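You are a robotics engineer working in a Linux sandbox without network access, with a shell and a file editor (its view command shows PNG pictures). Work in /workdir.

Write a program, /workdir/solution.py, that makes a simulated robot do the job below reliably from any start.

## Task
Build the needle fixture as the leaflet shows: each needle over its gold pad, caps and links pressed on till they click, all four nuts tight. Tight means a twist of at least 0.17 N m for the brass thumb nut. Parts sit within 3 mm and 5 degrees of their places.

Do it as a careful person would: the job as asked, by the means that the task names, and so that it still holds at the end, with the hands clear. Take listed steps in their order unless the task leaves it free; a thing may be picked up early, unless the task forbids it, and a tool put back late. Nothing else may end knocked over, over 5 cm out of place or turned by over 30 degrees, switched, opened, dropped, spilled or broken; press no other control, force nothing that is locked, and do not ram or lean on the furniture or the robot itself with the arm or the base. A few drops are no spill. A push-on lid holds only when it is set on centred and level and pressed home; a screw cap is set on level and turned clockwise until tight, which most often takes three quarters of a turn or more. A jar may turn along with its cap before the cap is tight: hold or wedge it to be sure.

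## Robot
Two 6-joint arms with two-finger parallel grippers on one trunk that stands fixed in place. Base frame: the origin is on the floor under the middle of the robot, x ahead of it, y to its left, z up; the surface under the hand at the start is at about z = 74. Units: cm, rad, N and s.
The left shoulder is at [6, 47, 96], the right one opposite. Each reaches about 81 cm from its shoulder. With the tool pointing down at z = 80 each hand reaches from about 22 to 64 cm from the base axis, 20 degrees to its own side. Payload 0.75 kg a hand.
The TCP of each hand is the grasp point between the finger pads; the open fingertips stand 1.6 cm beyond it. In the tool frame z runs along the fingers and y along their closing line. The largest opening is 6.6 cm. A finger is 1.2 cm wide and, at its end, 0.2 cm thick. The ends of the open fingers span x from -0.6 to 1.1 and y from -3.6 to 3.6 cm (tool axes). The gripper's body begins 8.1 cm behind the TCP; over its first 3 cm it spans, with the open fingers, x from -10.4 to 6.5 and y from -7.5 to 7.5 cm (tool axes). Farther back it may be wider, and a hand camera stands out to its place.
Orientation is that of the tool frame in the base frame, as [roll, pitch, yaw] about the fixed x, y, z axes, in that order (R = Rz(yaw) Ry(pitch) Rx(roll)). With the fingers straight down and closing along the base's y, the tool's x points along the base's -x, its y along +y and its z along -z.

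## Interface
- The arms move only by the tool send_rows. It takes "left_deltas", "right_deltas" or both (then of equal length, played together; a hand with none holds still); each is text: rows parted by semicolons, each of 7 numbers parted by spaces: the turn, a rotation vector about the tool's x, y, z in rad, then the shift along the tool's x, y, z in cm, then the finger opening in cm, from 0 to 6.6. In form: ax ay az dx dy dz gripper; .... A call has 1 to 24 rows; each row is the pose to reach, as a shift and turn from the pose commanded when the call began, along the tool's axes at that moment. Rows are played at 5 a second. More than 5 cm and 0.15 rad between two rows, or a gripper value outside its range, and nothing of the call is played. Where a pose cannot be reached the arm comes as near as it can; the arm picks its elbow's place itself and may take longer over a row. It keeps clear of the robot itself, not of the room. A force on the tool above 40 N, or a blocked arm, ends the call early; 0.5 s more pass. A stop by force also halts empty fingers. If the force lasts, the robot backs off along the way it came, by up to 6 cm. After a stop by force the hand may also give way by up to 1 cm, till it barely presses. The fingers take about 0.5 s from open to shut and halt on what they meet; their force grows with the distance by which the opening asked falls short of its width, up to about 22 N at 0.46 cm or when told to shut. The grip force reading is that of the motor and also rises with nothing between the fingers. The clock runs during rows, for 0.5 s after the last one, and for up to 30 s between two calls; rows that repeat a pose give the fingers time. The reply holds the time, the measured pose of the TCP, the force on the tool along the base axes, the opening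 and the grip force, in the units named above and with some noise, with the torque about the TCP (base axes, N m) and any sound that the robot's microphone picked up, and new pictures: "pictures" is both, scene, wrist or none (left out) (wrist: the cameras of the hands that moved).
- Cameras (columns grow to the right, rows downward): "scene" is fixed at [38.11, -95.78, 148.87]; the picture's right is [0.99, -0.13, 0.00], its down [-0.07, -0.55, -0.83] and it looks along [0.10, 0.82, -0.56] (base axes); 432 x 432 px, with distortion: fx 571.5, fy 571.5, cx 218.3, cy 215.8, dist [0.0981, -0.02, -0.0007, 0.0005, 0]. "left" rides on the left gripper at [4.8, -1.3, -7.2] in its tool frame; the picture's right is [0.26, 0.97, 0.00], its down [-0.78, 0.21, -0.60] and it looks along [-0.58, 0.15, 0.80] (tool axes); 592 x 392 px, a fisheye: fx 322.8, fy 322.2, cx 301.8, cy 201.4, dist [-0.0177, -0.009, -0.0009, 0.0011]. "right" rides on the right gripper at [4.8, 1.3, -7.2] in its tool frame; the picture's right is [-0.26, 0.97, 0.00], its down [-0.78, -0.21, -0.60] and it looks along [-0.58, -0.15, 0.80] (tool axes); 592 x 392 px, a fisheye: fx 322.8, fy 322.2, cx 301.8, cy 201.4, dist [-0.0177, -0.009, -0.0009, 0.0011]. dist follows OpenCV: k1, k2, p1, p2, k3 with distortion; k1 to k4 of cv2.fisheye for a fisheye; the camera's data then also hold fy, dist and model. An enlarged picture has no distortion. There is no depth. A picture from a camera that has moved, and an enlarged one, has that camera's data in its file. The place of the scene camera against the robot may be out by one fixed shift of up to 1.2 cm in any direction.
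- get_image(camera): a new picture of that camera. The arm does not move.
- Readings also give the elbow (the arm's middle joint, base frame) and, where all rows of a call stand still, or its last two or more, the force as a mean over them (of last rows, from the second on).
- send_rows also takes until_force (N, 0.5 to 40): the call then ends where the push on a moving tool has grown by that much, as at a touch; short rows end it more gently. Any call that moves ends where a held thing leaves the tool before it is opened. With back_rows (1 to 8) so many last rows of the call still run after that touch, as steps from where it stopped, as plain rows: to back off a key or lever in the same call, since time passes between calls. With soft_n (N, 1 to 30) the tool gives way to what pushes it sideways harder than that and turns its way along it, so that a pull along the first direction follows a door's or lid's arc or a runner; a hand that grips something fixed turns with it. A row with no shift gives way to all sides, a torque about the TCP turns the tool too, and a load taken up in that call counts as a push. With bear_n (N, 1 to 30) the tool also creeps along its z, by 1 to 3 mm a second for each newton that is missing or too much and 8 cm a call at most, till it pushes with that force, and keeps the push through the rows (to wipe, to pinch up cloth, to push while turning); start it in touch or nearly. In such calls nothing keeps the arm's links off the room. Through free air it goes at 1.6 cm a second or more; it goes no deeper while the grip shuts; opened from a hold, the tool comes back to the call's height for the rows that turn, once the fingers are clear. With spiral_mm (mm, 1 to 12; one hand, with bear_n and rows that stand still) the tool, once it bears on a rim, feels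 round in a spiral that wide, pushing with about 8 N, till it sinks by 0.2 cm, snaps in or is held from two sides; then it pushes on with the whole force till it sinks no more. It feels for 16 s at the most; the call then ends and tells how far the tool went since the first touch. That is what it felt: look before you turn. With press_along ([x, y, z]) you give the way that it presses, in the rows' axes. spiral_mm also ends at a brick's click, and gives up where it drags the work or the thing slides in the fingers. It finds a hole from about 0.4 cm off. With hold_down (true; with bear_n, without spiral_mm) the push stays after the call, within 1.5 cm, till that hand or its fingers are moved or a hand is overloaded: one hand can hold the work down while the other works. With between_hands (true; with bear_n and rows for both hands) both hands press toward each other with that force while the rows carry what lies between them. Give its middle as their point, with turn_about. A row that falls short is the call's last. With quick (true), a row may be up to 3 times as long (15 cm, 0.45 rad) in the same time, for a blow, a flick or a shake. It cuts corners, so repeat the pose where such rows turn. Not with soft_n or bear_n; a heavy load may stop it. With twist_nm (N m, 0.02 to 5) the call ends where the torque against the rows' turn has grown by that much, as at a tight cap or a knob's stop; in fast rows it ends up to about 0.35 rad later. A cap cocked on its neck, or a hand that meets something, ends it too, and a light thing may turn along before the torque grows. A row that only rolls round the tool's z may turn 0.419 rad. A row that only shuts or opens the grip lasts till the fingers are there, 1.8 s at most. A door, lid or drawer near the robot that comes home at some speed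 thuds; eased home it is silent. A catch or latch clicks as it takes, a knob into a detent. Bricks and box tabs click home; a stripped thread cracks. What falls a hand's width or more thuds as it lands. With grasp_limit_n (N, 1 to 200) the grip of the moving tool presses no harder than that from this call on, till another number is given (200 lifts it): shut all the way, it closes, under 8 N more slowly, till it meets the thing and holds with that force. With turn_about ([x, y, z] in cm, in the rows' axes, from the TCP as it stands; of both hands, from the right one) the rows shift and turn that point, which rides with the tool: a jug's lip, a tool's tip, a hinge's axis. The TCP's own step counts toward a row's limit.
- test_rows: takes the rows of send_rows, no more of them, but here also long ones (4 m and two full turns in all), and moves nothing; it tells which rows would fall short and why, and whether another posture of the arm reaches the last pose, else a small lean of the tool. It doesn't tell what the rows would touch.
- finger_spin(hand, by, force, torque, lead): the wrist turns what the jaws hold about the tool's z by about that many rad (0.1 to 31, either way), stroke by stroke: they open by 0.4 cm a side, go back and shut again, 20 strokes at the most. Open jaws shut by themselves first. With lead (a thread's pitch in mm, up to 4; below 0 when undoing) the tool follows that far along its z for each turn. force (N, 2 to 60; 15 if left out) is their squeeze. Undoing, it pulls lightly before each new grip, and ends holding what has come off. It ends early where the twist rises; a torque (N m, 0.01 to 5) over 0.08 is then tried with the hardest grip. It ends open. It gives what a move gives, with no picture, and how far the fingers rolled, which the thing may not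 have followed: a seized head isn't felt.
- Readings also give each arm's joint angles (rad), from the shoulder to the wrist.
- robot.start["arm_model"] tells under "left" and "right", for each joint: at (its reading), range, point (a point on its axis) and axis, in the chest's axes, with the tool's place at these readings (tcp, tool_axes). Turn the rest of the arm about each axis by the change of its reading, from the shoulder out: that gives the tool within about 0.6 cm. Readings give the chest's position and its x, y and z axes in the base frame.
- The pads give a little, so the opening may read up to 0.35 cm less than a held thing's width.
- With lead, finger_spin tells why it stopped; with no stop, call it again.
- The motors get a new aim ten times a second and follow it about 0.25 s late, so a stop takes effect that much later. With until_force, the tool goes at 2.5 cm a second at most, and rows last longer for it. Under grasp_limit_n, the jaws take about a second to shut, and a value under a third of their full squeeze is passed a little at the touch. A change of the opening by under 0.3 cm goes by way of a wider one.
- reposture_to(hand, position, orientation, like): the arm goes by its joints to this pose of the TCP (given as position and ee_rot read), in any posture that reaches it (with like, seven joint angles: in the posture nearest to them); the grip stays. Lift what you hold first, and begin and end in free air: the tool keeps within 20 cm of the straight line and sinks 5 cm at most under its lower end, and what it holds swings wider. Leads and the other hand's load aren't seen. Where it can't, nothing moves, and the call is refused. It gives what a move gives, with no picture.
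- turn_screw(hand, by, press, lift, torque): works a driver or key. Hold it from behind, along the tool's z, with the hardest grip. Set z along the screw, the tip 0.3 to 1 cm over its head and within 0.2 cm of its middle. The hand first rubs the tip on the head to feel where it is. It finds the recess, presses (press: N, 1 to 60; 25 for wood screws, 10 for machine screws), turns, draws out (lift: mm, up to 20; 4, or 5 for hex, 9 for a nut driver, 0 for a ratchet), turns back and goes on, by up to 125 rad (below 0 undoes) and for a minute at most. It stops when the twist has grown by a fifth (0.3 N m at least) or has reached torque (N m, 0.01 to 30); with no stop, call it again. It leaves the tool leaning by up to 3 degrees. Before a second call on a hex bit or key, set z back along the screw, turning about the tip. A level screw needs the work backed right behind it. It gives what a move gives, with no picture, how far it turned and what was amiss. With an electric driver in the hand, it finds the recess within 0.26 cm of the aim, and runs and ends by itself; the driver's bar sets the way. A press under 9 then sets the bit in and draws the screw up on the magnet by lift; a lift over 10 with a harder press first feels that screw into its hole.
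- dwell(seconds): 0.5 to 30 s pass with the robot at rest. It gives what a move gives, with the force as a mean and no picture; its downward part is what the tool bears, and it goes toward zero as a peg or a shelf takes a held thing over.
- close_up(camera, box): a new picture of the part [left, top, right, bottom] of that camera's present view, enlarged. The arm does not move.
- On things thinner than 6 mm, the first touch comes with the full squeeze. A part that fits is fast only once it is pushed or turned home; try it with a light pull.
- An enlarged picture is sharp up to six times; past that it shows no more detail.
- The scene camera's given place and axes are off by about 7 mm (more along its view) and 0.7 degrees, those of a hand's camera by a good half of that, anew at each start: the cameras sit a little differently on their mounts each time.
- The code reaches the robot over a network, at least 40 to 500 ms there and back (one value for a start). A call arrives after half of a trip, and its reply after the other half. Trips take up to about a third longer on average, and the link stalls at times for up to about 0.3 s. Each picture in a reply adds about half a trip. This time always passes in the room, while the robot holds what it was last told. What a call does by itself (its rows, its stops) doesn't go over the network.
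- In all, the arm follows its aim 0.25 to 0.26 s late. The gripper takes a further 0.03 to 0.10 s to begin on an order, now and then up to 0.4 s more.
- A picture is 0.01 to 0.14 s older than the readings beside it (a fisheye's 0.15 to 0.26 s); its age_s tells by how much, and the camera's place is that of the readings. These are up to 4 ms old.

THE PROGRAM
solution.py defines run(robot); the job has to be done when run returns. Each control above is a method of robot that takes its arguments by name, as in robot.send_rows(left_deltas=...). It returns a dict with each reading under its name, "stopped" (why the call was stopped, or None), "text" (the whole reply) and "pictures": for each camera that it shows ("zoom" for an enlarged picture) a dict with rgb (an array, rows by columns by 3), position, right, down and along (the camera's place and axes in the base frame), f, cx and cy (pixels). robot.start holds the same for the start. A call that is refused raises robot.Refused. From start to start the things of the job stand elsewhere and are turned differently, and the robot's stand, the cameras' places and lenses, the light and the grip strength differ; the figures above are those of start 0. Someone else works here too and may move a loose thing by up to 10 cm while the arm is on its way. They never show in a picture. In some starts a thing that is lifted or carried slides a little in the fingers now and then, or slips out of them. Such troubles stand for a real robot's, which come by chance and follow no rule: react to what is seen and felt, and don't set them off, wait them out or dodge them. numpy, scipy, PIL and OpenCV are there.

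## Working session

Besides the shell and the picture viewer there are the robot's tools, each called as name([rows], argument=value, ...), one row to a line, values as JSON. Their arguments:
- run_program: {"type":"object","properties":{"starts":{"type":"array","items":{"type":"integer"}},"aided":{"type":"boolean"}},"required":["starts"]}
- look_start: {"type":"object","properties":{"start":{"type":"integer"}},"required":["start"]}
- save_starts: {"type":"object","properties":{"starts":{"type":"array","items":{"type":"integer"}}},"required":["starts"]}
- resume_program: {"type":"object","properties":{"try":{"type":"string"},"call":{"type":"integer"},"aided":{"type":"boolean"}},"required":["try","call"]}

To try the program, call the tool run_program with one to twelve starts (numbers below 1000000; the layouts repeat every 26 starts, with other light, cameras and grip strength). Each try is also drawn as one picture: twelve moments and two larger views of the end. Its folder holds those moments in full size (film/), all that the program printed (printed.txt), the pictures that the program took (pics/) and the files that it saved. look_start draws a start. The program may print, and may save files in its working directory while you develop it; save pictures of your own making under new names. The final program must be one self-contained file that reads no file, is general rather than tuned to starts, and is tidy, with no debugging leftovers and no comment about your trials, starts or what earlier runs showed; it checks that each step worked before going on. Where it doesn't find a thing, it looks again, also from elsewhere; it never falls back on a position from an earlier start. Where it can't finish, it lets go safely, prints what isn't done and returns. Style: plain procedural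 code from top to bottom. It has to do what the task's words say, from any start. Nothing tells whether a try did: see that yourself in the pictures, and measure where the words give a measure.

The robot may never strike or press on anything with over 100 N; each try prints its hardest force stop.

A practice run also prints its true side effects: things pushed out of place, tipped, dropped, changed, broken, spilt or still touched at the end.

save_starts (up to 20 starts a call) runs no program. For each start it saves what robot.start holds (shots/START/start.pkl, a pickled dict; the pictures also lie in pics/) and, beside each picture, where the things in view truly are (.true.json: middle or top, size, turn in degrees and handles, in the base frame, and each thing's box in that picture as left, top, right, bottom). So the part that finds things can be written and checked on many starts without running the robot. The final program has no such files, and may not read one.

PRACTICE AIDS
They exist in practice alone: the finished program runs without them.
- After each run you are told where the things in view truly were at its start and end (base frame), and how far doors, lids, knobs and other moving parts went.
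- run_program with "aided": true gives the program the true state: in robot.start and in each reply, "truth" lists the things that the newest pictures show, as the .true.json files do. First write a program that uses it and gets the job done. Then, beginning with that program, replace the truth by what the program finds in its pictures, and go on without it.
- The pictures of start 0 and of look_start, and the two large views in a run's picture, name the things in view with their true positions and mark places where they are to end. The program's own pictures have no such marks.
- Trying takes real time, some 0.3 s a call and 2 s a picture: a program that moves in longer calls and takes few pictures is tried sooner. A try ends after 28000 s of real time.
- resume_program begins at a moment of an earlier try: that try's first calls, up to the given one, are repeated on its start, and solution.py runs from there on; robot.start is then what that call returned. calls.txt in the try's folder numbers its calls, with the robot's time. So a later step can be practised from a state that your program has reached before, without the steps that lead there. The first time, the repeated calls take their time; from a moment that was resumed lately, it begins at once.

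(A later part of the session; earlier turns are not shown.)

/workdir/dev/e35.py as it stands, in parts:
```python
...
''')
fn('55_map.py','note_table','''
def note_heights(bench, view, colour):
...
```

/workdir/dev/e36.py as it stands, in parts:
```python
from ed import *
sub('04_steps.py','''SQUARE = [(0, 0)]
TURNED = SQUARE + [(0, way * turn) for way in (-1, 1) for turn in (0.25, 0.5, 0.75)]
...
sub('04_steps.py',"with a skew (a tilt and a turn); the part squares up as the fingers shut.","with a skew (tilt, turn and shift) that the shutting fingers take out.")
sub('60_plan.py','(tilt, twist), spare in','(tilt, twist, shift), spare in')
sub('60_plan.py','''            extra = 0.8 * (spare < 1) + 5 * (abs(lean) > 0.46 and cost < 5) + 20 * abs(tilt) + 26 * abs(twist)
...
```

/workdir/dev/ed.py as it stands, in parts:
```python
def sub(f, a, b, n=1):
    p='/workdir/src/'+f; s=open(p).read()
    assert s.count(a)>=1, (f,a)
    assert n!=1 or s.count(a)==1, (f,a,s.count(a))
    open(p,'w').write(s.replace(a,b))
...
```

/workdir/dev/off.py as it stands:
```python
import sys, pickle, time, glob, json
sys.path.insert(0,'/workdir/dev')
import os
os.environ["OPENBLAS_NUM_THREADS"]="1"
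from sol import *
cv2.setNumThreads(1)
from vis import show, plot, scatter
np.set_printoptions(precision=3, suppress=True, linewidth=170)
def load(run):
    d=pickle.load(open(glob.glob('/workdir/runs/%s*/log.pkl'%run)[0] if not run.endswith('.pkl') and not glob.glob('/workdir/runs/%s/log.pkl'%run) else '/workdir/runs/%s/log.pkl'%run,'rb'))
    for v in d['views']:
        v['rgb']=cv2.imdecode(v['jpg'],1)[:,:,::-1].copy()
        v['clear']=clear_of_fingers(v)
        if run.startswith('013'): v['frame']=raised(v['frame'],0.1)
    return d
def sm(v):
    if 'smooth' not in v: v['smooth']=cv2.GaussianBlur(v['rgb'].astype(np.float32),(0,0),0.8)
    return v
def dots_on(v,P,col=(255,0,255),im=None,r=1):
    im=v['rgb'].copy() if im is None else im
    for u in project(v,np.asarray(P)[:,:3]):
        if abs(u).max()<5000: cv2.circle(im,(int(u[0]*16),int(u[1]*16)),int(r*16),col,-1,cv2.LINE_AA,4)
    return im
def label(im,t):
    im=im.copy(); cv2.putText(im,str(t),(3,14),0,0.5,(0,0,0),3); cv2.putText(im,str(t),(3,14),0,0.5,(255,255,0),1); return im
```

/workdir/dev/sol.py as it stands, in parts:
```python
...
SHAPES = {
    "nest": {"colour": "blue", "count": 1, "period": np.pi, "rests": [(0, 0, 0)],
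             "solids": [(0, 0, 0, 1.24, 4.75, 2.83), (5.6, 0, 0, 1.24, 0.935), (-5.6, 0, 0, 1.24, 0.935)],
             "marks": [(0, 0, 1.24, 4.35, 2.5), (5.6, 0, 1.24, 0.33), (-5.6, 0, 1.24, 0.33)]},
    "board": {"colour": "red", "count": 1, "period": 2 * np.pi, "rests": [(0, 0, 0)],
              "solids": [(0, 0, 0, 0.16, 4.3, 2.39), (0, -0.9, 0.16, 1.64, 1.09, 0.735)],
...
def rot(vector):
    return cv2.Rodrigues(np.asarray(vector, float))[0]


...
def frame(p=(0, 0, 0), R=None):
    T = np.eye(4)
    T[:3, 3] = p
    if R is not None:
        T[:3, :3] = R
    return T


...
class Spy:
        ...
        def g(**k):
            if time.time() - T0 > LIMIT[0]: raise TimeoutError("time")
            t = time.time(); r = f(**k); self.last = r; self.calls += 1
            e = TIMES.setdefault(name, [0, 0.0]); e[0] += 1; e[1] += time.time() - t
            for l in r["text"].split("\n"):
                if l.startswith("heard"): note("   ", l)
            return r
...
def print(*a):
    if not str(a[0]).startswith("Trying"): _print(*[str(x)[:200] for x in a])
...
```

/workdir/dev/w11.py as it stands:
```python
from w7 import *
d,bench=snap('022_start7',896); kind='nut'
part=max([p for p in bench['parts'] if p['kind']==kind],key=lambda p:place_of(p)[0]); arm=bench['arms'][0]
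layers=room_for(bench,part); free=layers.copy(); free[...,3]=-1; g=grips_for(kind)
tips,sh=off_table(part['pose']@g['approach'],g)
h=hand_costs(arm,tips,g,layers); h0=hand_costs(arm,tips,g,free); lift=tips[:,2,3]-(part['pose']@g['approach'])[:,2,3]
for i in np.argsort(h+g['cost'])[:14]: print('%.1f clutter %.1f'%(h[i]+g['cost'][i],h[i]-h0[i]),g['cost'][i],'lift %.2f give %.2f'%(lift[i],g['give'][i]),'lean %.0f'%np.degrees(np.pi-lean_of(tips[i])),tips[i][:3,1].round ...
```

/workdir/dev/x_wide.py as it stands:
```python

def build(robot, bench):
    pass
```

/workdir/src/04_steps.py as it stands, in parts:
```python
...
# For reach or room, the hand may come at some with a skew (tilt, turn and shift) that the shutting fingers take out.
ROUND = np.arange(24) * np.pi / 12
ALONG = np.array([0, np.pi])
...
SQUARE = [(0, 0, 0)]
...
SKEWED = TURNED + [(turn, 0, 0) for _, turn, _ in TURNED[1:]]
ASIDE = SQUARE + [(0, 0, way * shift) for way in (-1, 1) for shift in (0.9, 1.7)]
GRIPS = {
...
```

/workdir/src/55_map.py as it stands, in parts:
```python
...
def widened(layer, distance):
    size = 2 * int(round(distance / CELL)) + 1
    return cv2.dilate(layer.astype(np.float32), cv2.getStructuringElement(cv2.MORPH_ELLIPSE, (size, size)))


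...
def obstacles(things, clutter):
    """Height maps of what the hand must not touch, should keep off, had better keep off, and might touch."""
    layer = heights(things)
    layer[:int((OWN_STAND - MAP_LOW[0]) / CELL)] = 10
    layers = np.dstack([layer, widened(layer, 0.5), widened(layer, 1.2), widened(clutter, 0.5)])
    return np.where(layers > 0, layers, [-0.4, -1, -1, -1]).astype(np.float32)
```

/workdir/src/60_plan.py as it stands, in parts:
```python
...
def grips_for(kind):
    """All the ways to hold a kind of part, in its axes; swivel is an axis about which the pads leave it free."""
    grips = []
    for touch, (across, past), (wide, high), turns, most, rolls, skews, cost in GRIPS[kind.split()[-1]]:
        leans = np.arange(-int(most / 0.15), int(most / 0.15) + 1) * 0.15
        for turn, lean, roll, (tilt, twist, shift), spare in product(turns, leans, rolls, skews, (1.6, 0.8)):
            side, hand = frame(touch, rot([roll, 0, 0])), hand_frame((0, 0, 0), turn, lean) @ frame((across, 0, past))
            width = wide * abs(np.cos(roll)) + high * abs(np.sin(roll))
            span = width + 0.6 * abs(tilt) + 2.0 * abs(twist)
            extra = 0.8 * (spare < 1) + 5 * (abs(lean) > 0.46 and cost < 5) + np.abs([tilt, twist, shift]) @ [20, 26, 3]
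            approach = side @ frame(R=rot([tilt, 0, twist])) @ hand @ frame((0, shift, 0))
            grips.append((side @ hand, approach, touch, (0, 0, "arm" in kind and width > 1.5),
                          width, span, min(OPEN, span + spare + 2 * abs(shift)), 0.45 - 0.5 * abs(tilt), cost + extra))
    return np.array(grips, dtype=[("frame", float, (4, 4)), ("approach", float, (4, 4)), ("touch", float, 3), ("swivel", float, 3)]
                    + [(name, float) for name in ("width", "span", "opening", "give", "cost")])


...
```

```bash
cd /workdir/dev; cat > e37.py <<'EOF'
from ed import *
sub('04_steps.py','''ASIDE = SQUARE + [(0, 0, way * shift) for way in (-1, 1) for shift in (0.9, 1.7)]''','''ASIDE = SQUARE + [(way * tilt, 0, way * shift) for way in (-1, 1) for tilt, shift in ((0.28, 0), (0, 1.25), (0, 1.7))]''')
sub('04_steps.py','ROUND = np.arange(24) * np.pi / 12','ROUND = np.arange(36) * np.pi / 18')
sub('60_plan.py','[20, 26, 3]','[20, 26, 4]')
sub('60_plan.py','''            approach = side @ frame(R=rot([tilt, 0, twist])) @ hand @ frame((0, shift, 0))
''','''            approach = side @ frame(R=rot([tilt * np.cos(turn), tilt * np.sin(turn), twist])) @ hand @ frame((0, shift, 0))
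''')
sub('55_map.py','widened(clutter, 0.5)])','cv2.GaussianBlur(widened(clutter, 0.5), (0, 0), 2)])')
EOF
python3 e37.py; ./build.sh x_wide.py; python3 w11.py | head -5; time python3 w9.py; python3 -c "
from off import *
for k in SHAPES:
    t=time.time(); g=grips_for(k); print(k,len(g),(g['cost']<5).sum(),round(time.time()-t,1))"
```

```text
2488 solution.py
12.3 clutter 4.5 5.0 lift 0.00 give 0.45 lean 52 [ 0.34  0.94 -0.  ] z 0.96 3.98
12.8 clutter 5.4 5.0 lift 0.00 give 0.45 lean 43 [-0.34 -0.94  0.  ] z 0.89 3.98
13.1 clutter 4.5 5.8 lift 0.00 give 0.45 lean 52 [ 0.34  0.94 -0.  ] z 0.96 3.1799999999999997
13.6 clutter 5.4 5.8 lift 0.00 give 0.45 lean 43 [-0.34 -0.94  0.  ] z 0.89 3.1799999999999997
13.9 clutter 0.0 11.8 lift 0.00 give 0.45 lean 43 [-0.17 -0.98  0.  ] z 0.89 6.6
022_start2 [ 72.973 -28.687  75.212] 0.0
   right cost 17.5 clutter 10.5 lean 43 x [ 0.7 -0.1  0.7] y [-0.2 -1.   0. ] margin 0.09 5.0 0.05s
   right cost 17.9 clutter 10.8 lean 43 x [-0.7  0.1 -0.7] y [ 0.2  1.  -0. ] margin 0.08 5.0 0.05s
   right cost 18.3 clutter 10.5 lean 43 x [ 0.7 -0.1  0.7] y [-0.2 -1.   0. ] margin 0.09 5.8 0.05s
022_start7 [ 70.747 -24.719  74.909] 0.0
   right cost 12.3 clutter 4.5 lean 52 x [-0.6  0.2 -0.8] y [ 0.3  0.9 -0. ] margin 0.04 5.0 0.04s
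   right cost 12.8 clutter 5.4 lean 43 x [ 0.7 -0.2  0.7] y [-0.3 -0.9  0. ] margin 0.03 5.0 0.04s
   right cost 13.1 clutter 4.5 lean 52 x [-0.6  0.2 -0.8] y [ 0.3  0.9 -0. ] margin 0.04 5.8 0.04s
022_start8 [ 63.939 -24.692  74.81 ] 90.0
   right cost 11.9 clutter 3.6 lean 24 x [ 0.3  0.9 -0.2] y [ 0.9 -0.2  0.3] margin 0.05 5.8 0.06s
   right cost 13.0 clutter 5.6 lean 20 x [ 0.2  1.  -0.1] y [ 0.9 -0.2  0.3] margin 0.17 5.8 0.06s
   right cost 14.9 clutter 7.4 lean 20 x [-0.2 -1.   0.1] y [-0.9  0.2 -0.3] margin 0.14 5.8 0.06s
022_start8 [ 51.155 -20.702  74.806] 90.0
   right cost 5.0 clutter 0.0 lean 4 x [-1.   0.2  0.1] y [0.2 1.  0. ] margin 0.30 5.0 0.08s
   right cost 5.0 clutter 0.0 lean 4 x [ 1.  -0.2 -0.1] y [-0.2 -1.  -0. ] margin 0.32 5.0 0.08s
   right cost 5.0 clutter 0.0 lean 5 x [ 1.  -0.2  0.1] y [-0.2 -1.  -0. ] margin 0.39 5.0 0.08s
nest 132 84 0.0
board 416 56 0.1
cap 9648 504 1.8
pillar 17568 504 3.3
nut 22680 72 4.1
red link 536 56 0.1
black link 536 56 0.1
red arm 5720 42 1.0
yellow arm 5720 42 1.1
green arm 5720 42 1.1
black arm 5720 42 1.1
real	0m10.463s
user	0m10.126s
sys	0m0.324s
```

run_program(starts=[2,7,8,17,4,9,15,16], aided=true)

```text
start 2: the program ran to its end; ended at 250 s after 105 calls; force stops 0; side effects: none; picture: runs/023_start2/film.png
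truly, at the start (base frame, cm): fixture base middle [60.5, -6.5, 76.5], turned -90.0 degrees; board nest middle [44.4, -7.3, 74.6], turned 6.0 degrees; red test board middle [39.6, -17.5, 74.8], turned -75.0 degrees; steel pillar middle [48.3, -32.1, 75.2], turned 167.0 degrees; red needle arm middle [45.6, 1.0, 74.5], turned -51.0 degrees; steel pillar middle [71.2, -22.1, 75.2], turned 89.0 degrees; yellow needle arm middle [52.6, 11.8, 75.9], turned 0.0 degrees; steel pillar middle [45.9, -18.3, 75.2], turned 9.0 degrees; green needle arm middle [38.1, 20.0, 74.5], turned 87.0 degrees; steel pillar middle [73.4, -29.0, 75.2], turned -160.0 degrees; black needle arm middle [60.2, 10.2, 75.6], turned -69.0 degrees; white retaining cap middle [49.5, 20.1, 74.8], turned 27.0 degrees; white retaining cap middle [62.6, -29.7, 74.8], turned 1.0 degrees; brass thumb nut middle [58.4, -24.6, 75.0], turned -124.0 degrees; brass thumb nut middle [47.5, -22.5, 75.0], turned 121.0 degrees; brass thumb nut middle [65.7, -22.5, 75.0], turned -163.0 degrees
truly, at the end (base frame, cm): fixture base middle [60.5, -6.5, 76.5], turned -90.0 degrees; board nest middle [44.4, -7.3, 74.6], turned 6.0 degrees; red test board middle [39.6, -17.5, 74.8], turned -75.0 degrees; steel pillar middle [48.3, -32.1, 75.2], turned 167.0 degrees; red needle arm middle [45.6, 1.0, 74.5], turned -51.0 degrees; steel pillar middle [71.2, -22.1, 75.2], turned 89.0 degrees; yellow needle arm middle [52.6, 11.8, 75.9], turned 0.0 degrees; steel pillar middle [45.9, -18.3, 75.2], turned 9.0 degrees; green needle arm middle [38.1, 20.0, 74.5], turned 87.0 degrees; steel pillar middle [73.4, -29.0, 75.2], turned -160.0 degrees; black needle arm middle [60.2, 10.2, 75.6], turned -69.0 degrees; white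 retaining cap middle [49.5, 20.1, 74.8], turned 27.0 degrees; white retaining cap middle [62.6, -29.7, 74.8], turned 1.0 degrees; brass thumb nut middle [58.4, -24.6, 75.0], turned -124.0 degrees; brass thumb nut middle [47.5, -22.5, 75.0], turned 121.0 degrees; brass thumb nut middle [65.7, -22.5, 75.0], turned -163.0 degrees
Not done: nest, board, cap, cap, red link, black link, pillar, pillar, pillar, pillar, red arm, yellow arm, green arm, black arm, nut, nut, nut, nut
troubles 0 cpu 77 wall 481 MB 190

start 7: the program ran to its end; ended at 254 s after 109 calls; force stops 0; side effects: none; picture: runs/023_start7/film.png
truly, at the start (base frame, cm): fixture base middle [55.5, -1.5, 76.5], turned -90.0 degrees; board nest middle [41.9, -1.2, 74.6], turned -92.0 degrees; red test board middle [39.8, -13.8, 74.8], turned 161.0 degrees; steel pillar middle [32.2, -19.7, 75.2], turned 161.0 degrees; red needle arm middle [64.6, 26.3, 74.5], turned -168.0 degrees; steel pillar middle [34.3, -2.7, 75.2], turned 156.0 degrees; yellow needle arm middle [48.2, 24.4, 74.5], turned -79.0 degrees; steel pillar middle [59.5, -22.3, 75.2], turned 77.0 degrees; green needle arm middle [46.5, 4.4, 74.6], turned 95.0 degrees; steel pillar middle [51.7, -23.5, 75.2], turned 172.0 degrees; black needle arm middle [52.2, 16.3, 75.9], turned 0.0 degrees; white retaining cap middle [35.0, 4.3, 74.8], turned 25.0 degrees; white retaining cap middle [37.5, -27.5, 74.8], turned -10.0 degrees; brass thumb nut middle [70.6, -23.2, 75.0], turned 35.0 degrees; brass thumb nut middle [65.2, -16.3, 75.0], turned -112.0 degrees; brass thumb nut middle [44.0, -28.6, 75.0], turned 45.0 degrees
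truly, at the end (base frame, cm): fixture base middle [55.5, -1.5, 76.5], turned -90.0 degrees; board nest middle [41.9, -1.2, 74.6], turned -92.0 degrees; red test board middle [39.8, -13.8, 74.8], turned 161.0 degrees; steel pillar middle [32.2, -19.7, 75.2], turned 161.0 degrees; red needle arm middle [64.6, 26.3, 74.5], turned -168.0 degrees; steel pillar middle [34.3, -2.7, 75.2], turned 156.0 degrees; yellow needle arm middle [48.2, 24.4, 74.5], turned -79.0 degrees; steel pillar middle [59.5, -22.3, 75.2], turned 77.0 degrees; green needle arm middle [46.5, 4.4, 74.6], turned 95.0 degrees; steel pillar middle [51.7, -23.5, 75.2], turned 172.0 degrees; black needle arm middle [52.2, 16.3, 75.9], turned 0.0 degrees; white retaining cap middle [35.0, 4.3, 74.8], turned 25.0 degrees; white retaining cap middle [37.5, -27.5, 74.8], turned -10.0 degrees; brass thumb nut middle [70.6, -23.2, 75.0], turned 35.0 degrees; brass thumb nut middle [65.2, -16.3, 75.0], turned -112.0 degrees; brass thumb nut middle [44.0, -28.6, 75.0], turned 45.0 degrees
Not done: nest, board, cap, cap, red link, black link, pillar, pillar, pillar, pillar, red arm, yellow arm, green arm, black arm, nut, nut, nut, nut
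troubles 0 cpu 85 wall 496 MB 189

start 8: the program ran to its end; ended at 251 s after 105 calls; force stops 0; side effects: none; picture: runs/023_start8/film.png
truly, at the start (base frame, cm): fixture base middle [55.5, -1.5, 76.5], turned -90.0 degrees; board nest middle [41.5, 3.7, 74.6], turned -87.0 degrees; red test board middle [40.8, -11.3, 74.8], turned -98.0 degrees; steel pillar middle [52.2, -22.3, 75.2], turned 131.0 degrees; red needle arm middle [68.5, 26.4, 74.5], turned -63.0 degrees; steel pillar middle [63.9, -16.2, 75.2], turned -117.0 degrees; yellow needle arm middle [43.0, 9.0, 75.4], turned 30.0 degrees; steel pillar middle [56.7, -23.1, 75.2], turned -38.0 degrees; green needle arm middle [60.9, 14.6, 76.0], turned -9.0 degrees; steel pillar middle [46.7, -16.7, 75.2], turned -160.0 degrees; black needle arm middle [52.2, 16.3, 75.9], turned 0.0 degrees; white retaining cap middle [32.7, 4.4, 74.8], turned -107.0 degrees; white retaining cap middle [33.7, -2.8, 74.8], turned -24.0 degrees; brass thumb nut middle [41.9, -24.6, 75.0], turned 7.0 degrees; brass thumb nut middle [34.1, -11.8, 75.0], turned -51.0 degrees; brass thumb nut middle [56.3, -17.5, 75.0], turned -170.0 degrees
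truly, at the end (base frame, cm): fixture base middle [55.5, -1.5, 76.5], turned -90.0 degrees; board nest middle [41.5, 3.7, 74.6], turned -87.0 degrees; red test board middle [40.8, -11.3, 74.8], turned -98.0 degrees; steel pillar middle [52.2, -22.3, 75.2], turned 131.0 degrees; red needle arm middle [68.5, 26.4, 74.5], turned -63.0 degrees; steel pillar middle [63.9, -16.2, 75.2], turned -117.0 degrees; yellow needle arm middle [43.0, 9.0, 75.4], turned 30.0 degrees; steel pillar middle [56.7, -23.1, 75.2], turned -38.0 degrees; green needle arm middle [60.9, 14.6, 76.0], turned -9.0 degrees; steel pillar middle [46.7, -16.7, 75.2], turned -160.0 degrees; black needle arm middle [52.2, 16.3, 75.9], turned 0.0 degrees; white retaining cap middle [32.7, 4.4, 74.8], turned -107.0 degrees; white retaining cap middle [33.7, -2.8, 74.8], turned -24.0 degrees; brass thumb nut middle [41.9, -24.6, 75.0], turned 7.0 degrees; brass thumb nut middle [56.3, -17.5, 75.0], turned -170.0 degrees; brass thumb nut middle [47.8, -26.4, 75.0], turned -61.0 degrees
Not done: nest, board, cap, cap, red link, black link, pillar, pillar, pillar, pillar, red arm, yellow arm, green arm, black arm, nut, nut, nut, nut
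troubles 0 cpu 99 wall 508 MB 189

start 17: the program ran to its end; ended at 496 s after 220 calls; force stops 0; side effects: none; picture: runs/023_start17/film.png
truly, at the start (base frame, cm): fixture base middle [50.5, -16.5, 76.5], turned -90.0 degrees; board nest middle [32.7, -38.2, 74.6], turned -142.0 degrees; red test board middle [32.3, -25.2, 74.8], turned -95.0 degrees; steel pillar middle [61.2, -11.1, 75.2], turned 3.0 degrees; red needle arm middle [55.0, 7.8, 74.5], turned -85.0 degrees; steel pillar middle [46.8, -40.7, 75.2], turned -167.0 degrees; yellow needle arm middle [37.9, -11.1, 74.5], turned -78.0 degrees; steel pillar middle [28.8, -10.2, 75.2], turned -93.0 degrees; green needle arm middle [55.8, 0.6, 75.9], turned -1.0 degrees; steel pillar middle [55.3, -29.6, 75.2], turned -99.0 degrees; black needle arm middle [48.8, -0.7, 75.1], turned 172.0 degrees; white retaining cap middle [47.3, -33.4, 74.8], turned -19.0 degrees; white retaining cap middle [33.5, -5.6, 74.8], turned -83.0 degrees; brass thumb nut middle [30.1, -14.7, 75.0], turned -169.0 degrees; brass thumb nut middle [36.2, -16.1, 75.0], turned 134.0 degrees; brass thumb nut middle [55.2, -38.5, 75.0], turned 80.0 degrees
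truly, at the end (base frame, cm): fixture base middle [50.5, -16.5, 76.5], turned -90.0 degrees; board nest middle [32.7, -38.2, 74.6], turned -142.0 degrees; red test board middle [32.3, -25.2, 74.8], turned -95.0 degrees; steel pillar middle [61.2, -11.1, 75.2], turned 3.0 degrees; red needle arm middle [55.0, 7.8, 74.5], turned -85.0 degrees; steel pillar middle [46.8, -40.7, 75.2], turned -167.0 degrees; yellow needle arm middle [37.9, -11.1, 74.5], turned -78.0 degrees; steel pillar middle [28.8, -10.2, 75.2], turned -93.0 degrees; steel pillar middle [55.3, -29.6, 75.2], turned -99.0 degrees; black needle arm middle [48.8, -0.7, 75.1], turned 172.0 degrees; white retaining cap middle [47.3, -33.4, 74.8], turned -19.0 degrees; white retaining cap middle [33.5, -5.6, 74.8], turned -83.0 degrees; brass thumb nut middle [30.1, -14.7, 75.0], turned -169.0 degrees; brass thumb nut middle [36.2, -16.1, 75.0], turned 134.0 degrees; brass thumb nut middle [55.2, -38.5, 75.0], turned 80.0 degrees; brass thumb nut middle [61.1, -16.6, 75.0], turned 60.0 degrees
Not done: nest, board, cap, cap, red link, black link, pillar, pillar, pillar, pillar, red arm, yellow arm, green arm, black arm, nut, nut, nut, nut
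troubles 0 cpu 224 wall 862 MB 203

start 4: the program ran to its end; ended at 213 s after 109 calls; force stops 0; side effects: none; picture: runs/023_start4/film.png
truly, at the start (base frame, cm): fixture base middle [55.5, -1.5, 76.5], turned -90.0 degrees; board nest middle [41.5, 3.7, 74.6], turned -87.0 degrees; red test board middle [41.0, -9.0, 74.8], turned -94.0 degrees; steel pillar middle [32.2, 8.5, 75.2], turned -148.0 degrees; red needle arm middle [57.1, 16.8, 75.9], turned -49.0 degrees; steel pillar middle [46.5, -16.2, 75.2], turned 48.0 degrees; yellow needle arm middle [42.6, 8.9, 75.0], turned -28.0 degrees; steel pillar middle [31.0, -15.5, 75.2], turned 2.0 degrees; green needle arm middle [59.9, 25.3, 74.5], turned -179.0 degrees; steel pillar middle [63.2, -24.6, 75.2], turned -156.0 degrees; black needle arm middle [63.8, 19.5, 76.1], turned 175.0 degrees; white retaining cap middle [33.6, -6.7, 74.8], turned -108.0 degrees; white retaining cap middle [34.2, -26.5, 74.8], turned -6.0 degrees; brass thumb nut middle [39.5, -25.3, 75.0], turned -156.0 degrees; brass thumb nut middle [51.5, -25.0, 75.0], turned 9.0 degrees; brass thumb nut middle [41.9, -18.9, 75.0], turned -84.0 degrees
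truly, at the end (base frame, cm): fixture base middle [55.5, -1.5, 76.5], turned -90.0 degrees; board nest middle [41.5, 3.7, 74.6], turned -87.0 degrees; red test board middle [41.0, -9.0, 74.8], turned -94.0 degrees; steel pillar middle [32.2, 8.5, 75.2], turned -148.0 degrees; red needle arm middle [57.1, 16.8, 75.9], turned -49.0 degrees; steel pillar middle [46.5, -16.2, 75.2], turned 48.0 degrees; yellow needle arm middle [42.6, 8.9, 75.0], turned -28.0 degrees; steel pillar middle [31.0, -15.5, 75.2], turned 2.0 degrees; green needle arm middle [59.9, 25.3, 74.5], turned -179.0 degrees; steel pillar middle [63.2, -24.6, 75.2], turned -156.0 degrees; black needle arm middle [63.8, 19.5, 76.1], turned 175.0 degrees; white retaining cap middle [33.6, -6.7, 74.8], turned -108.0 degrees; white retaining cap middle [34.2, -26.5, 74.8], turned -6.0 degrees; brass thumb nut middle [39.5, -25.3, 75.0], turned -156.0 degrees; brass thumb nut middle [51.5, -25.0, 75.0], turned 9.0 degrees; brass thumb nut middle [41.9, -18.9, 75.0], turned -84.0 degrees
Not done: nest, board, cap, cap, red link, black link, pillar, pillar, pillar, pillar, red arm, yellow arm, green arm, black arm, nut, nut, nut, nut
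troubles 0 cpu 78 wall 430 MB 190

start 9: the program ran to its end; ended at 214 s after 107 calls; force stops 0; side effects: none; picture: runs/023_start9/film.png
truly, at the start (base frame, cm): fixture base middle [55.5, 8.5, 76.5], turned -90.0 degrees; board nest middle [39.5, 15.7, 74.6], turned -97.0 degrees; red test board middle [42.9, 1.9, 74.8], turned -95.0 degrees; steel pillar middle [59.6, -10.8, 75.2], turned -71.0 degrees; red needle arm middle [52.9, 34.2, 74.5], turned -83.0 degrees; steel pillar middle [31.3, 12.9, 75.2], turned 99.0 degrees; yellow needle arm middle [64.9, 34.4, 74.5], turned 2.0 degrees; steel pillar middle [44.8, -7.0, 75.2], turned 12.0 degrees; green needle arm middle [58.7, 22.9, 75.2], turned 131.0 degrees; steel pillar middle [65.0, -4.4, 75.2], turned -87.0 degrees; black needle arm middle [52.2, 26.3, 75.9], turned 0.0 degrees; white retaining cap middle [32.5, 20.9, 74.8], turned 2.0 degrees; white retaining cap middle [34.3, -5.9, 74.8], turned -162.0 degrees; brass thumb nut middle [54.0, -8.1, 75.0], turned -163.0 degrees; brass thumb nut middle [36.6, -12.2, 75.0], turned -19.0 degrees; brass thumb nut middle [40.5, -16.8, 75.0], turned 3.0 degrees
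truly, at the end (base frame, cm): fixture base middle [55.5, 8.5, 76.5], turned -90.0 degrees; board nest middle [39.5, 15.7, 74.6], turned -97.0 degrees; red test board middle [42.9, 1.9, 74.8], turned -95.0 degrees; steel pillar middle [59.6, -10.8, 75.2], turned -71.0 degrees; red needle arm middle [52.9, 34.2, 74.5], turned -83.0 degrees; steel pillar middle [31.3, 12.9, 75.2], turned 99.0 degrees; yellow needle arm middle [64.9, 34.4, 74.5], turned 2.0 degrees; steel pillar middle [44.8, -7.0, 75.2], turned 12.0 degrees; green needle arm middle [58.7, 22.9, 75.2], turned 131.0 degrees; steel pillar middle [65.0, -4.4, 75.2], turned -87.0 degrees; black needle arm middle [52.2, 26.3, 75.9], turned 0.0 degrees; white retaining cap middle [32.5, 20.9, 74.8], turned 2.0 degrees; white retaining cap middle [34.3, -5.9, 74.8], turned -162.0 degrees; brass thumb nut middle [54.0, -8.1, 75.0], turned -163.0 degrees; brass thumb nut middle [36.6, -12.2, 75.0], turned -19.0 degrees; brass thumb nut middle [40.5, -16.8, 75.0], turned 3.0 degrees
Not done: nest, board, cap, cap, red link, black link, pillar, pillar, pillar, pillar, red arm, yellow arm, green arm, black arm, nut, nut, nut, nut
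troubles 0 cpu 76 wall 453 MB 190

start 15: the program ran to its end; ended at 347 s after 167 calls; force stops 0; side effects: none; picture: runs/023_start15/film.png
truly, at the start (base frame, cm): fixture base middle [55.5, -1.5, 76.5], turned -90.0 degrees; board nest middle [41.5, 3.7, 74.6], turned -87.0 degrees; red test board middle [41.1, -9.9, 74.8], turned -102.0 degrees; steel pillar middle [57.6, -15.8, 75.2], turned -36.0 degrees; red needle arm middle [56.8, 16.3, 75.9], turned 0.0 degrees; steel pillar middle [32.6, -19.2, 75.2], turned 92.0 degrees; yellow needle arm middle [62.8, 27.7, 74.5], turned 112.0 degrees; steel pillar middle [49.8, -18.0, 75.2], turned -167.0 degrees; green needle arm middle [49.8, 17.5, 75.0], turned 94.0 degrees; steel pillar middle [53.7, -17.0, 75.2], turned 139.0 degrees; black needle arm middle [41.8, 5.6, 75.1], turned -142.0 degrees; white retaining cap middle [33.4, 9.5, 74.8], turned -102.0 degrees; white retaining cap middle [32.8, -0.7, 74.8], turned -27.0 degrees; brass thumb nut middle [65.6, -19.3, 75.0], turned -158.0 degrees; brass thumb nut middle [39.0, -24.1, 75.0], turned 74.0 degrees; brass thumb nut middle [33.3, -28.9, 75.0], turned -77.0 degrees
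truly, at the end (base frame, cm): fixture base middle [55.5, -1.5, 76.5], turned -90.0 degrees; board nest middle [41.5, 3.7, 74.6], turned -87.0 degrees; red test board middle [41.1, -9.9, 74.8], turned -102.0 degrees; steel pillar middle [57.6, -15.8, 75.2], turned -36.0 degrees; red needle arm middle [56.8, 16.3, 75.9], turned 0.0 degrees; steel pillar middle [32.6, -19.2, 75.2], turned 92.0 degrees; yellow needle arm middle [62.8, 27.7, 74.5], turned 112.0 degrees; steel pillar middle [49.8, -18.0, 75.2], turned -167.0 degrees; green needle arm middle [49.8, 17.5, 75.0], turned 94.0 degrees; steel pillar middle [53.7, -17.0, 75.2], turned 139.0 degrees; black needle arm middle [41.8, 5.6, 75.1], turned -142.0 degrees; white retaining cap middle [33.4, 9.5, 74.8], turned -102.0 degrees; white retaining cap middle [32.8, -0.7, 74.8], turned -27.0 degrees; brass thumb nut middle [65.6, -19.3, 75.0], turned -158.0 degrees; brass thumb nut middle [39.0, -24.1, 75.0], turned 74.0 degrees; brass thumb nut middle [33.3, -28.9, 75.0], turned -77.0 degrees
Not done: nest, board, cap, cap, red link, black link, pillar, pillar, pillar, pillar, red arm, yellow arm, green arm, black arm, nut, nut, nut, nut
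troubles 0 cpu 86 wall 599 MB 200

start 16: the program ran to its end; ended at 398 s after 214 calls; force stops 0; side effects: none; picture: runs/023_start16/film.png
truly, at the start (base frame, cm): fixture base middle [55.5, -1.5, 76.5], turned -90.0 degrees; board nest middle [41.6, 1.5, 74.6], turned -78.0 degrees; red test board middle [40.3, -13.1, 74.8], turned -20.0 degrees; steel pillar middle [35.0, -26.3, 75.2], turned -13.0 degrees; red needle arm middle [56.8, 16.3, 75.9], turned 0.0 degrees; steel pillar middle [32.3, 5.7, 75.2], turned 42.0 degrees; yellow needle arm middle [38.4, 8.8, 74.5], turned 124.0 degrees; steel pillar middle [41.6, -25.8, 75.2], turned 75.0 degrees; green needle arm middle [61.4, 16.8, 75.9], turned 0.0 degrees; steel pillar middle [48.1, -14.4, 75.2], turned -140.0 degrees; black needle arm middle [46.6, 14.8, 75.9], turned 12.0 degrees; white retaining cap middle [49.6, -22.1, 74.8], turned -53.0 degrees; white retaining cap middle [31.2, -11.8, 74.8], turned -119.0 degrees; brass thumb nut middle [65.7, -15.0, 75.0], turned 171.0 degrees; brass thumb nut middle [55.9, -19.7, 75.0], turned -40.0 degrees; brass thumb nut middle [67.6, -24.0, 75.0], turned 125.0 degrees
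truly, at the end (base frame, cm): fixture base middle [55.5, -1.5, 76.5], turned -90.0 degrees; board nest middle [41.6, 1.5, 74.6], turned -78.0 degrees; red test board middle [40.3, -13.1, 74.8], turned -20.0 degrees; steel pillar middle [35.0, -26.3, 75.2], turned -13.0 degrees; red needle arm middle [56.8, 16.3, 75.9], turned 0.0 degrees; steel pillar middle [32.3, 5.7, 75.2], turned 42.0 degrees; yellow needle arm middle [38.4, 8.8, 74.5], turned 124.0 degrees; steel pillar middle [41.6, -25.8, 75.2], turned 75.0 degrees; green needle arm middle [61.4, 16.8, 75.9], turned 0.0 degrees; steel pillar middle [48.1, -14.4, 75.2], turned -140.0 degrees; black needle arm middle [46.6, 14.8, 75.9], turned 12.0 degrees; white retaining cap middle [49.6, -22.1, 74.8], turned -53.0 degrees; white retaining cap middle [31.2, -11.8, 74.8], turned -119.0 degrees; brass thumb nut middle [65.7, -15.0, 75.0], turned 171.0 degrees; brass thumb nut middle [55.9, -19.7, 75.0], turned -40.0 degrees; brass thumb nut middle [67.6, -24.0, 75.0], turned 125.0 degrees
Not done: nest, board, cap, cap, red link, black link, pillar, pillar, pillar, pillar, red arm, yellow arm, green arm, black arm, nut, nut, nut, nut
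troubles 0 cpu 96 wall 693 MB 203
```

```bash
cd /workdir; ls; ls dev src; wc -l src/*; ls tries 2>/dev/null | tail -5
```

```text
__pycache__
dev
pics
runs
shots
solution.py
src
start0
dev:
a1.py
a10.py
a11.py
a12.py
a13.py
a14.py
a2.py
a3.py
a4.py
a5.py
a6.py
a7.py
a8.py
a9.py
ba1.pkl
ba2.pkl
build.sh
c1.py
common.py
dims.py
dry.py
dry2.py
e1.py
e10.py
e11.py
e12.py
e13.py
e14.py
e2.py
e21.py
e22.py
e23.py
e24.py
e25.py
e26.py
e27.py
e28.py
e29.py
e3.py
e30.py
e31.py
e32.py
e33.py
e34.py
e35.py
e36.py
e37.py
e4.py
e5.py
e6.py
e7.py
e8.py
e9.py
ed.py
g1.py
g2.py
h1.py
h2.py
h3.py
hook.py
k1.py
k2.py
k3.py
k4.py
kin.pkl
lay.py
lib0.py
m1.py
mock.py
n.sh
off.py
p1.py
p2.py
p3.py
s1.py
s2.py
s3.py
s4.py
sol.py
t1.py
t2.py
t3.py
t4.py
t5.py
t6.py
t7.py
t8.py
t9.py
u1.py
u2.py
u3.py
v1.py
v2.py
v3.py
v4.py
v5.py
v6.py
vis.py
w1.py
w10.py
w11.py
w2.py
w3.py
w4.py
w5.py
w6.py
w7.py
w8.py
w9.py
x1.py
x2.py
x_drop.py
x_wide.py

src:
00_head.py
03_parts.py
04_steps.py
05_dots.py
10_geom.py
20_arm.py
30_camera.py
40_calibrate.py
45_start.py
50_shapes.py
55_map.py
57_stock.py
60_plan.py
70_carry.py
75_fit.py
80_drag.py
90_run.py
    62 src/00_head.py
    39 src/03_parts.py
    53 src/04_steps.py
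    19 src/05_dots.py
    86 src/10_geom.py
   191 src/20_arm.py
   138 src/30_camera.py
   165 src/40_calibrate.py
   145 src/45_start.py
   342 src/50_shapes.py
    94 src/55_map.py
   165 src/57_stock.py
   225 src/60_plan.py
   187 src/70_carry.py
   257 src/75_fit.py
   142 src/80_drag.py
    94 src/90_run.py
  2404 total
```

```bash
cd /workdir; cat dev/w10.py; echo ----; cat dev/w7.py; echo ----; cat dev/n.sh; echo ---; cat dev/build.sh; echo ---; cat dev/hook.py
```

```text
from w7 import *
for f in sorted(glob.glob('/workdir/runs/02[02]_start*/log.pkl')):
    d=pickle.load(open(f,'rb')); bench=d['snap'].get('ready')
    if not bench: continue
    bench['missed']=[]; out=[]
    for part in bench['parts']:
        layers=room_for(bench,part); free=layers.copy(); free[...,3]=-1
        c=np.concatenate([pick_costs(bench,arm,part,layers) for arm in bench['arms']]); c0=np.concatenate([pick_costs(bench,arm,part,free) for arm in bench['arms']])
        if c.min()-c0.min()>1.0 or c.min()>9: out.append('%s(%.0f,%.0f) %.1f/%.1f/%.1f'%(part['kind'].replace(' ','_'),*place_of(part)[:2],c0.min(),c0[c.argmin()],c.min()))
    print(f.split('/')[-2][2:],*out)
----
from off import *
import zlib
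def snap(run,call):
    d=pickle.load(open('/workdir/runs/%s/log.pkl'%run,'rb'))
    k=max(c for c in d['snap'] if c!='ready' and c<=call)
    b=pickle.loads(zlib.decompress(d['snap'][k])); b.setdefault('missed',[]); return d,b
def draw(bench,c,R=22,S=20,pts=()):
    h=np.maximum(bench['clutter'],0); th=heights(on_base(bench,bench['plate'])+shapes_of(bench['parts']))
    im=cv2.applyColorMap((h*18).astype(np.uint8),cv2.COLORMAP_JET)[:,:,::-1].copy(); im[h==0]=230; im[(h==0)&~bench['free']]=160; im[th>0]=(90,90,90)
    i,j=cells_of(np.array(c)); r=int(R/CELL); i0,j0=max(0,i-r),max(0,j-r)
    im=cv2.resize(im[i0:i+r,j0:j+r],None,fx=S*CELL,fy=S*CELL,interpolation=cv2.INTER_NEAREST)
    for p in pts:
        u=((p[:2]-MAP_LOW)/CELL-[i0,j0])*S*CELL
        cv2.circle(im,(int(u[1]),int(u[0])),3,(255,0,255),-1); cv2.putText(im,'%.0f'%(p[2]-TABLE),(int(u[1])+3,int(u[0])),0,0.4,(0,0,0),1)
    return im
if __name__=='__main__':
  ims=[]
  for run,call,kind,calls in (('022_start2',440,'pillar',(446,453)),('022_start7',896,'nut',(899,906)),('022_start8',577,'pillar',(581,589))):
    d,bench=snap(run,call); arm=bench['arms'][0]
    part=max([p for p in bench['parts'] if p['kind']==kind],key=lambda p:place_of(p)[0])
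    for c in calls:
        s=[s for s in d['sent'] if s['call']<=c][-1]
        print(run,c,s['F'],s['stopped'] and s['stopped'][:50],s['tip'][:3,3],s['tip'][:3,2],s['tip'][:3,0],s['w'])
        ims.append(draw(bench,place_of(part),pts=apply(s['tip'],np.r_[HAND_BODY,[[0,0,0]]]),R=18,S=14))
  show(ims,3)
----
#!/bin/bash
# n.sh run/start from to [filter-out]
awk -v a=$2 -v b=$3 '$1>=a && $1<=b' /workdir/runs/${1/\//_start}/notes.txt | grep -v -E "${4:-^$}" | sed -E 's/^ *([0-9]+) +[0-9]+/\1/; s/  +/ /g; s/\[ /[/g; s/ \]/]/g; s/stopped in row//; s/\(the readings.*//; s/; the commanded pose.*//' | cut -c1-${W:-150}
---
#!/bin/bash
# usage: build.sh [final | dev files]
cd /workdir
cat src/*.py dev/hook.py > dev/sol.py
if [ "$1" = final ]; then cat src/*.py | grep -v '#D$' > solution.py; else cat src/*.py dev/hook.py $(for f in "$@"; do echo dev/$f; done) > solution.py; fi
python3 -m py_compile solution.py && python3 -m pyflakes solution.py 2>/dev/null; wc -l solution.py
---


import resource, pickle, time, traceback, copy
np.set_printoptions(precision=2, suppress=True, linewidth=250)
LOG = []
TAG = [""]
TIMES = {}
NOTES = []
BENCH = []
SPY = []
SNAP = {}
T0 = time.time()
class Spy:
    def __init__(self, robot):
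        self._r = robot; self.start = robot.start; self.Refused = robot.Refused; self.last = robot.start; self.calls = 0
    def __getattr__(self, name):
        f = getattr(self._r, name)
        def g(**k):
            if time.time() - T0 > LIMIT[0]: raise TimeoutError("time")
            t = time.time(); r = f(**k); self.last = r; self.calls += 1
            e = TIMES.setdefault(name, [0, 0.0]); e[0] += 1; e[1] += time.time() - t
            for l in r["text"].split("\n"):
                if l.startswith("heard"): note("   ", l)
            return r
        return g
LIMIT = [7000]
def note(*a):
    NOTES.append("%4d %4d " % (SPY[0].calls if SPY else 0, time.time() - T0) + " ".join(str(x) for x in a))
SENT = []
_send = send
def send(robot, arm, steps, grips, **o):
    aim = arm["aim"] @ step_frame(np.array(steps[-1], float)); r = _send(robot, arm, steps, grips, **o); s = arm["side"]
    SENT.append(dict(call=robot.calls, side=s, tag=TAG[0], q=arm["q"], cmd=read_joints(arm, aim, arm["q"]), tip=true_tip(arm), w=arm["width"], stopped=r,
                     F=np.r_[arm["reply"][s + "_contact_force"], arm["reply"][s + "_moment"]]))
    return r
_print = print
def print(*a):
    if not str(a[0]).startswith("Trying"): _print(*[str(x)[:200] for x in a])
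_look = look
def look(robot, arm, *a, **k):
    view = _look(robot, arm, *a, **k)
    rec = {x: y for x, y in view.items() if x not in ("smooth", "rgb", "clear")}
    rec.update(jpg=cv2.imencode(".jpg", view["rgb"][:, :, ::-1], [cv2.IMWRITE_JPEG_QUALITY, 93])[1], side=arm["side"], tag=TAG[0], n=len(LOG),
               truth=robot.last.get("truth"), call=robot.calls, held=copy.deepcopy(arm["held"]), plate=np.array(BENCH[0].get("plate", np.eye(4))))
    view["n"] = len(LOG)
    LOG.append(rec)
    return view
_look_down = look_down
def look_down(robot, arm, target, turn=0.0):
    view = _look_down(robot, arm, target, turn)
    if view is not None: LOG[-1]["target"] = target
    return view
NAME={'board nest':'nest','red test board':'board','steel pillar':'pillar','white retaining cap':'cap','brass thumb nut':'nut'}
def kind_of(n): return NAME.get(n,n.replace('needle ','').replace('supply ',''))
def truth_of(robot, kind):
    th = robot.last.get("truth") or []
    b = [t for t in th if t["name"] == "fixture base"]
    if not b: return ""
    P = inv(flat_frame(b[0]["centre"][0], b[0]["centre"][1], 75.1, np.radians(b[0]["yaw"] + 90)))
    out = [apply(P, t["centre"]).round(2) for t in th if kind_of(t["name"]) == kind]
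    return "truth " + " ".join(str(c) for c in out if abs(c[0]) < 9 and abs(c[1]) < 11)
def st(arm):
    r = arm["reply"]; s = arm["side"]
    return "w %.2f F %s Mz %.2f %s" % (arm["width"], np.array(r[s + "_contact_force"]).round(0), r[s + "_moment"][2], (r["stopped"] or "")[:60])
def plain(bench):
    return copy.deepcopy(dict(bench, arms=[{k: v for k, v in a.items() if k != "reply"} for a in bench["arms"]]))
import zlib
def checkpoint(bench):
    if SPY: SNAP[SPY[0].calls] = zlib.compress(pickle.dumps(plain(bench)), 3)
def snapshot(bench):
    SNAP["ready"] = plain(bench)
_run = run
def run(robot):
    robot = Spy(robot); SPY.append(robot)
    try:
        _run(robot)
    except Exception:
        note("CRASH", traceback.format_exc()); print("CRASH", traceback.format_exc()[-400:])
    print("troubles", sum("TROUBLE" in n for n in NOTES), "cpu", round(time.process_time()), "wall", round(time.time() - T0), "MB", resource.getrusage(0).ru_maxrss // 1024)
    open("notes.txt", "w").write("\n".join(NOTES) + "\n")
    pickle.dump(dict(views=LOG, bench=plain(BENCH[0]), snap=SNAP, sent=SENT, truth=robot.start.get("truth")), open("log.pkl", "wb"))
```

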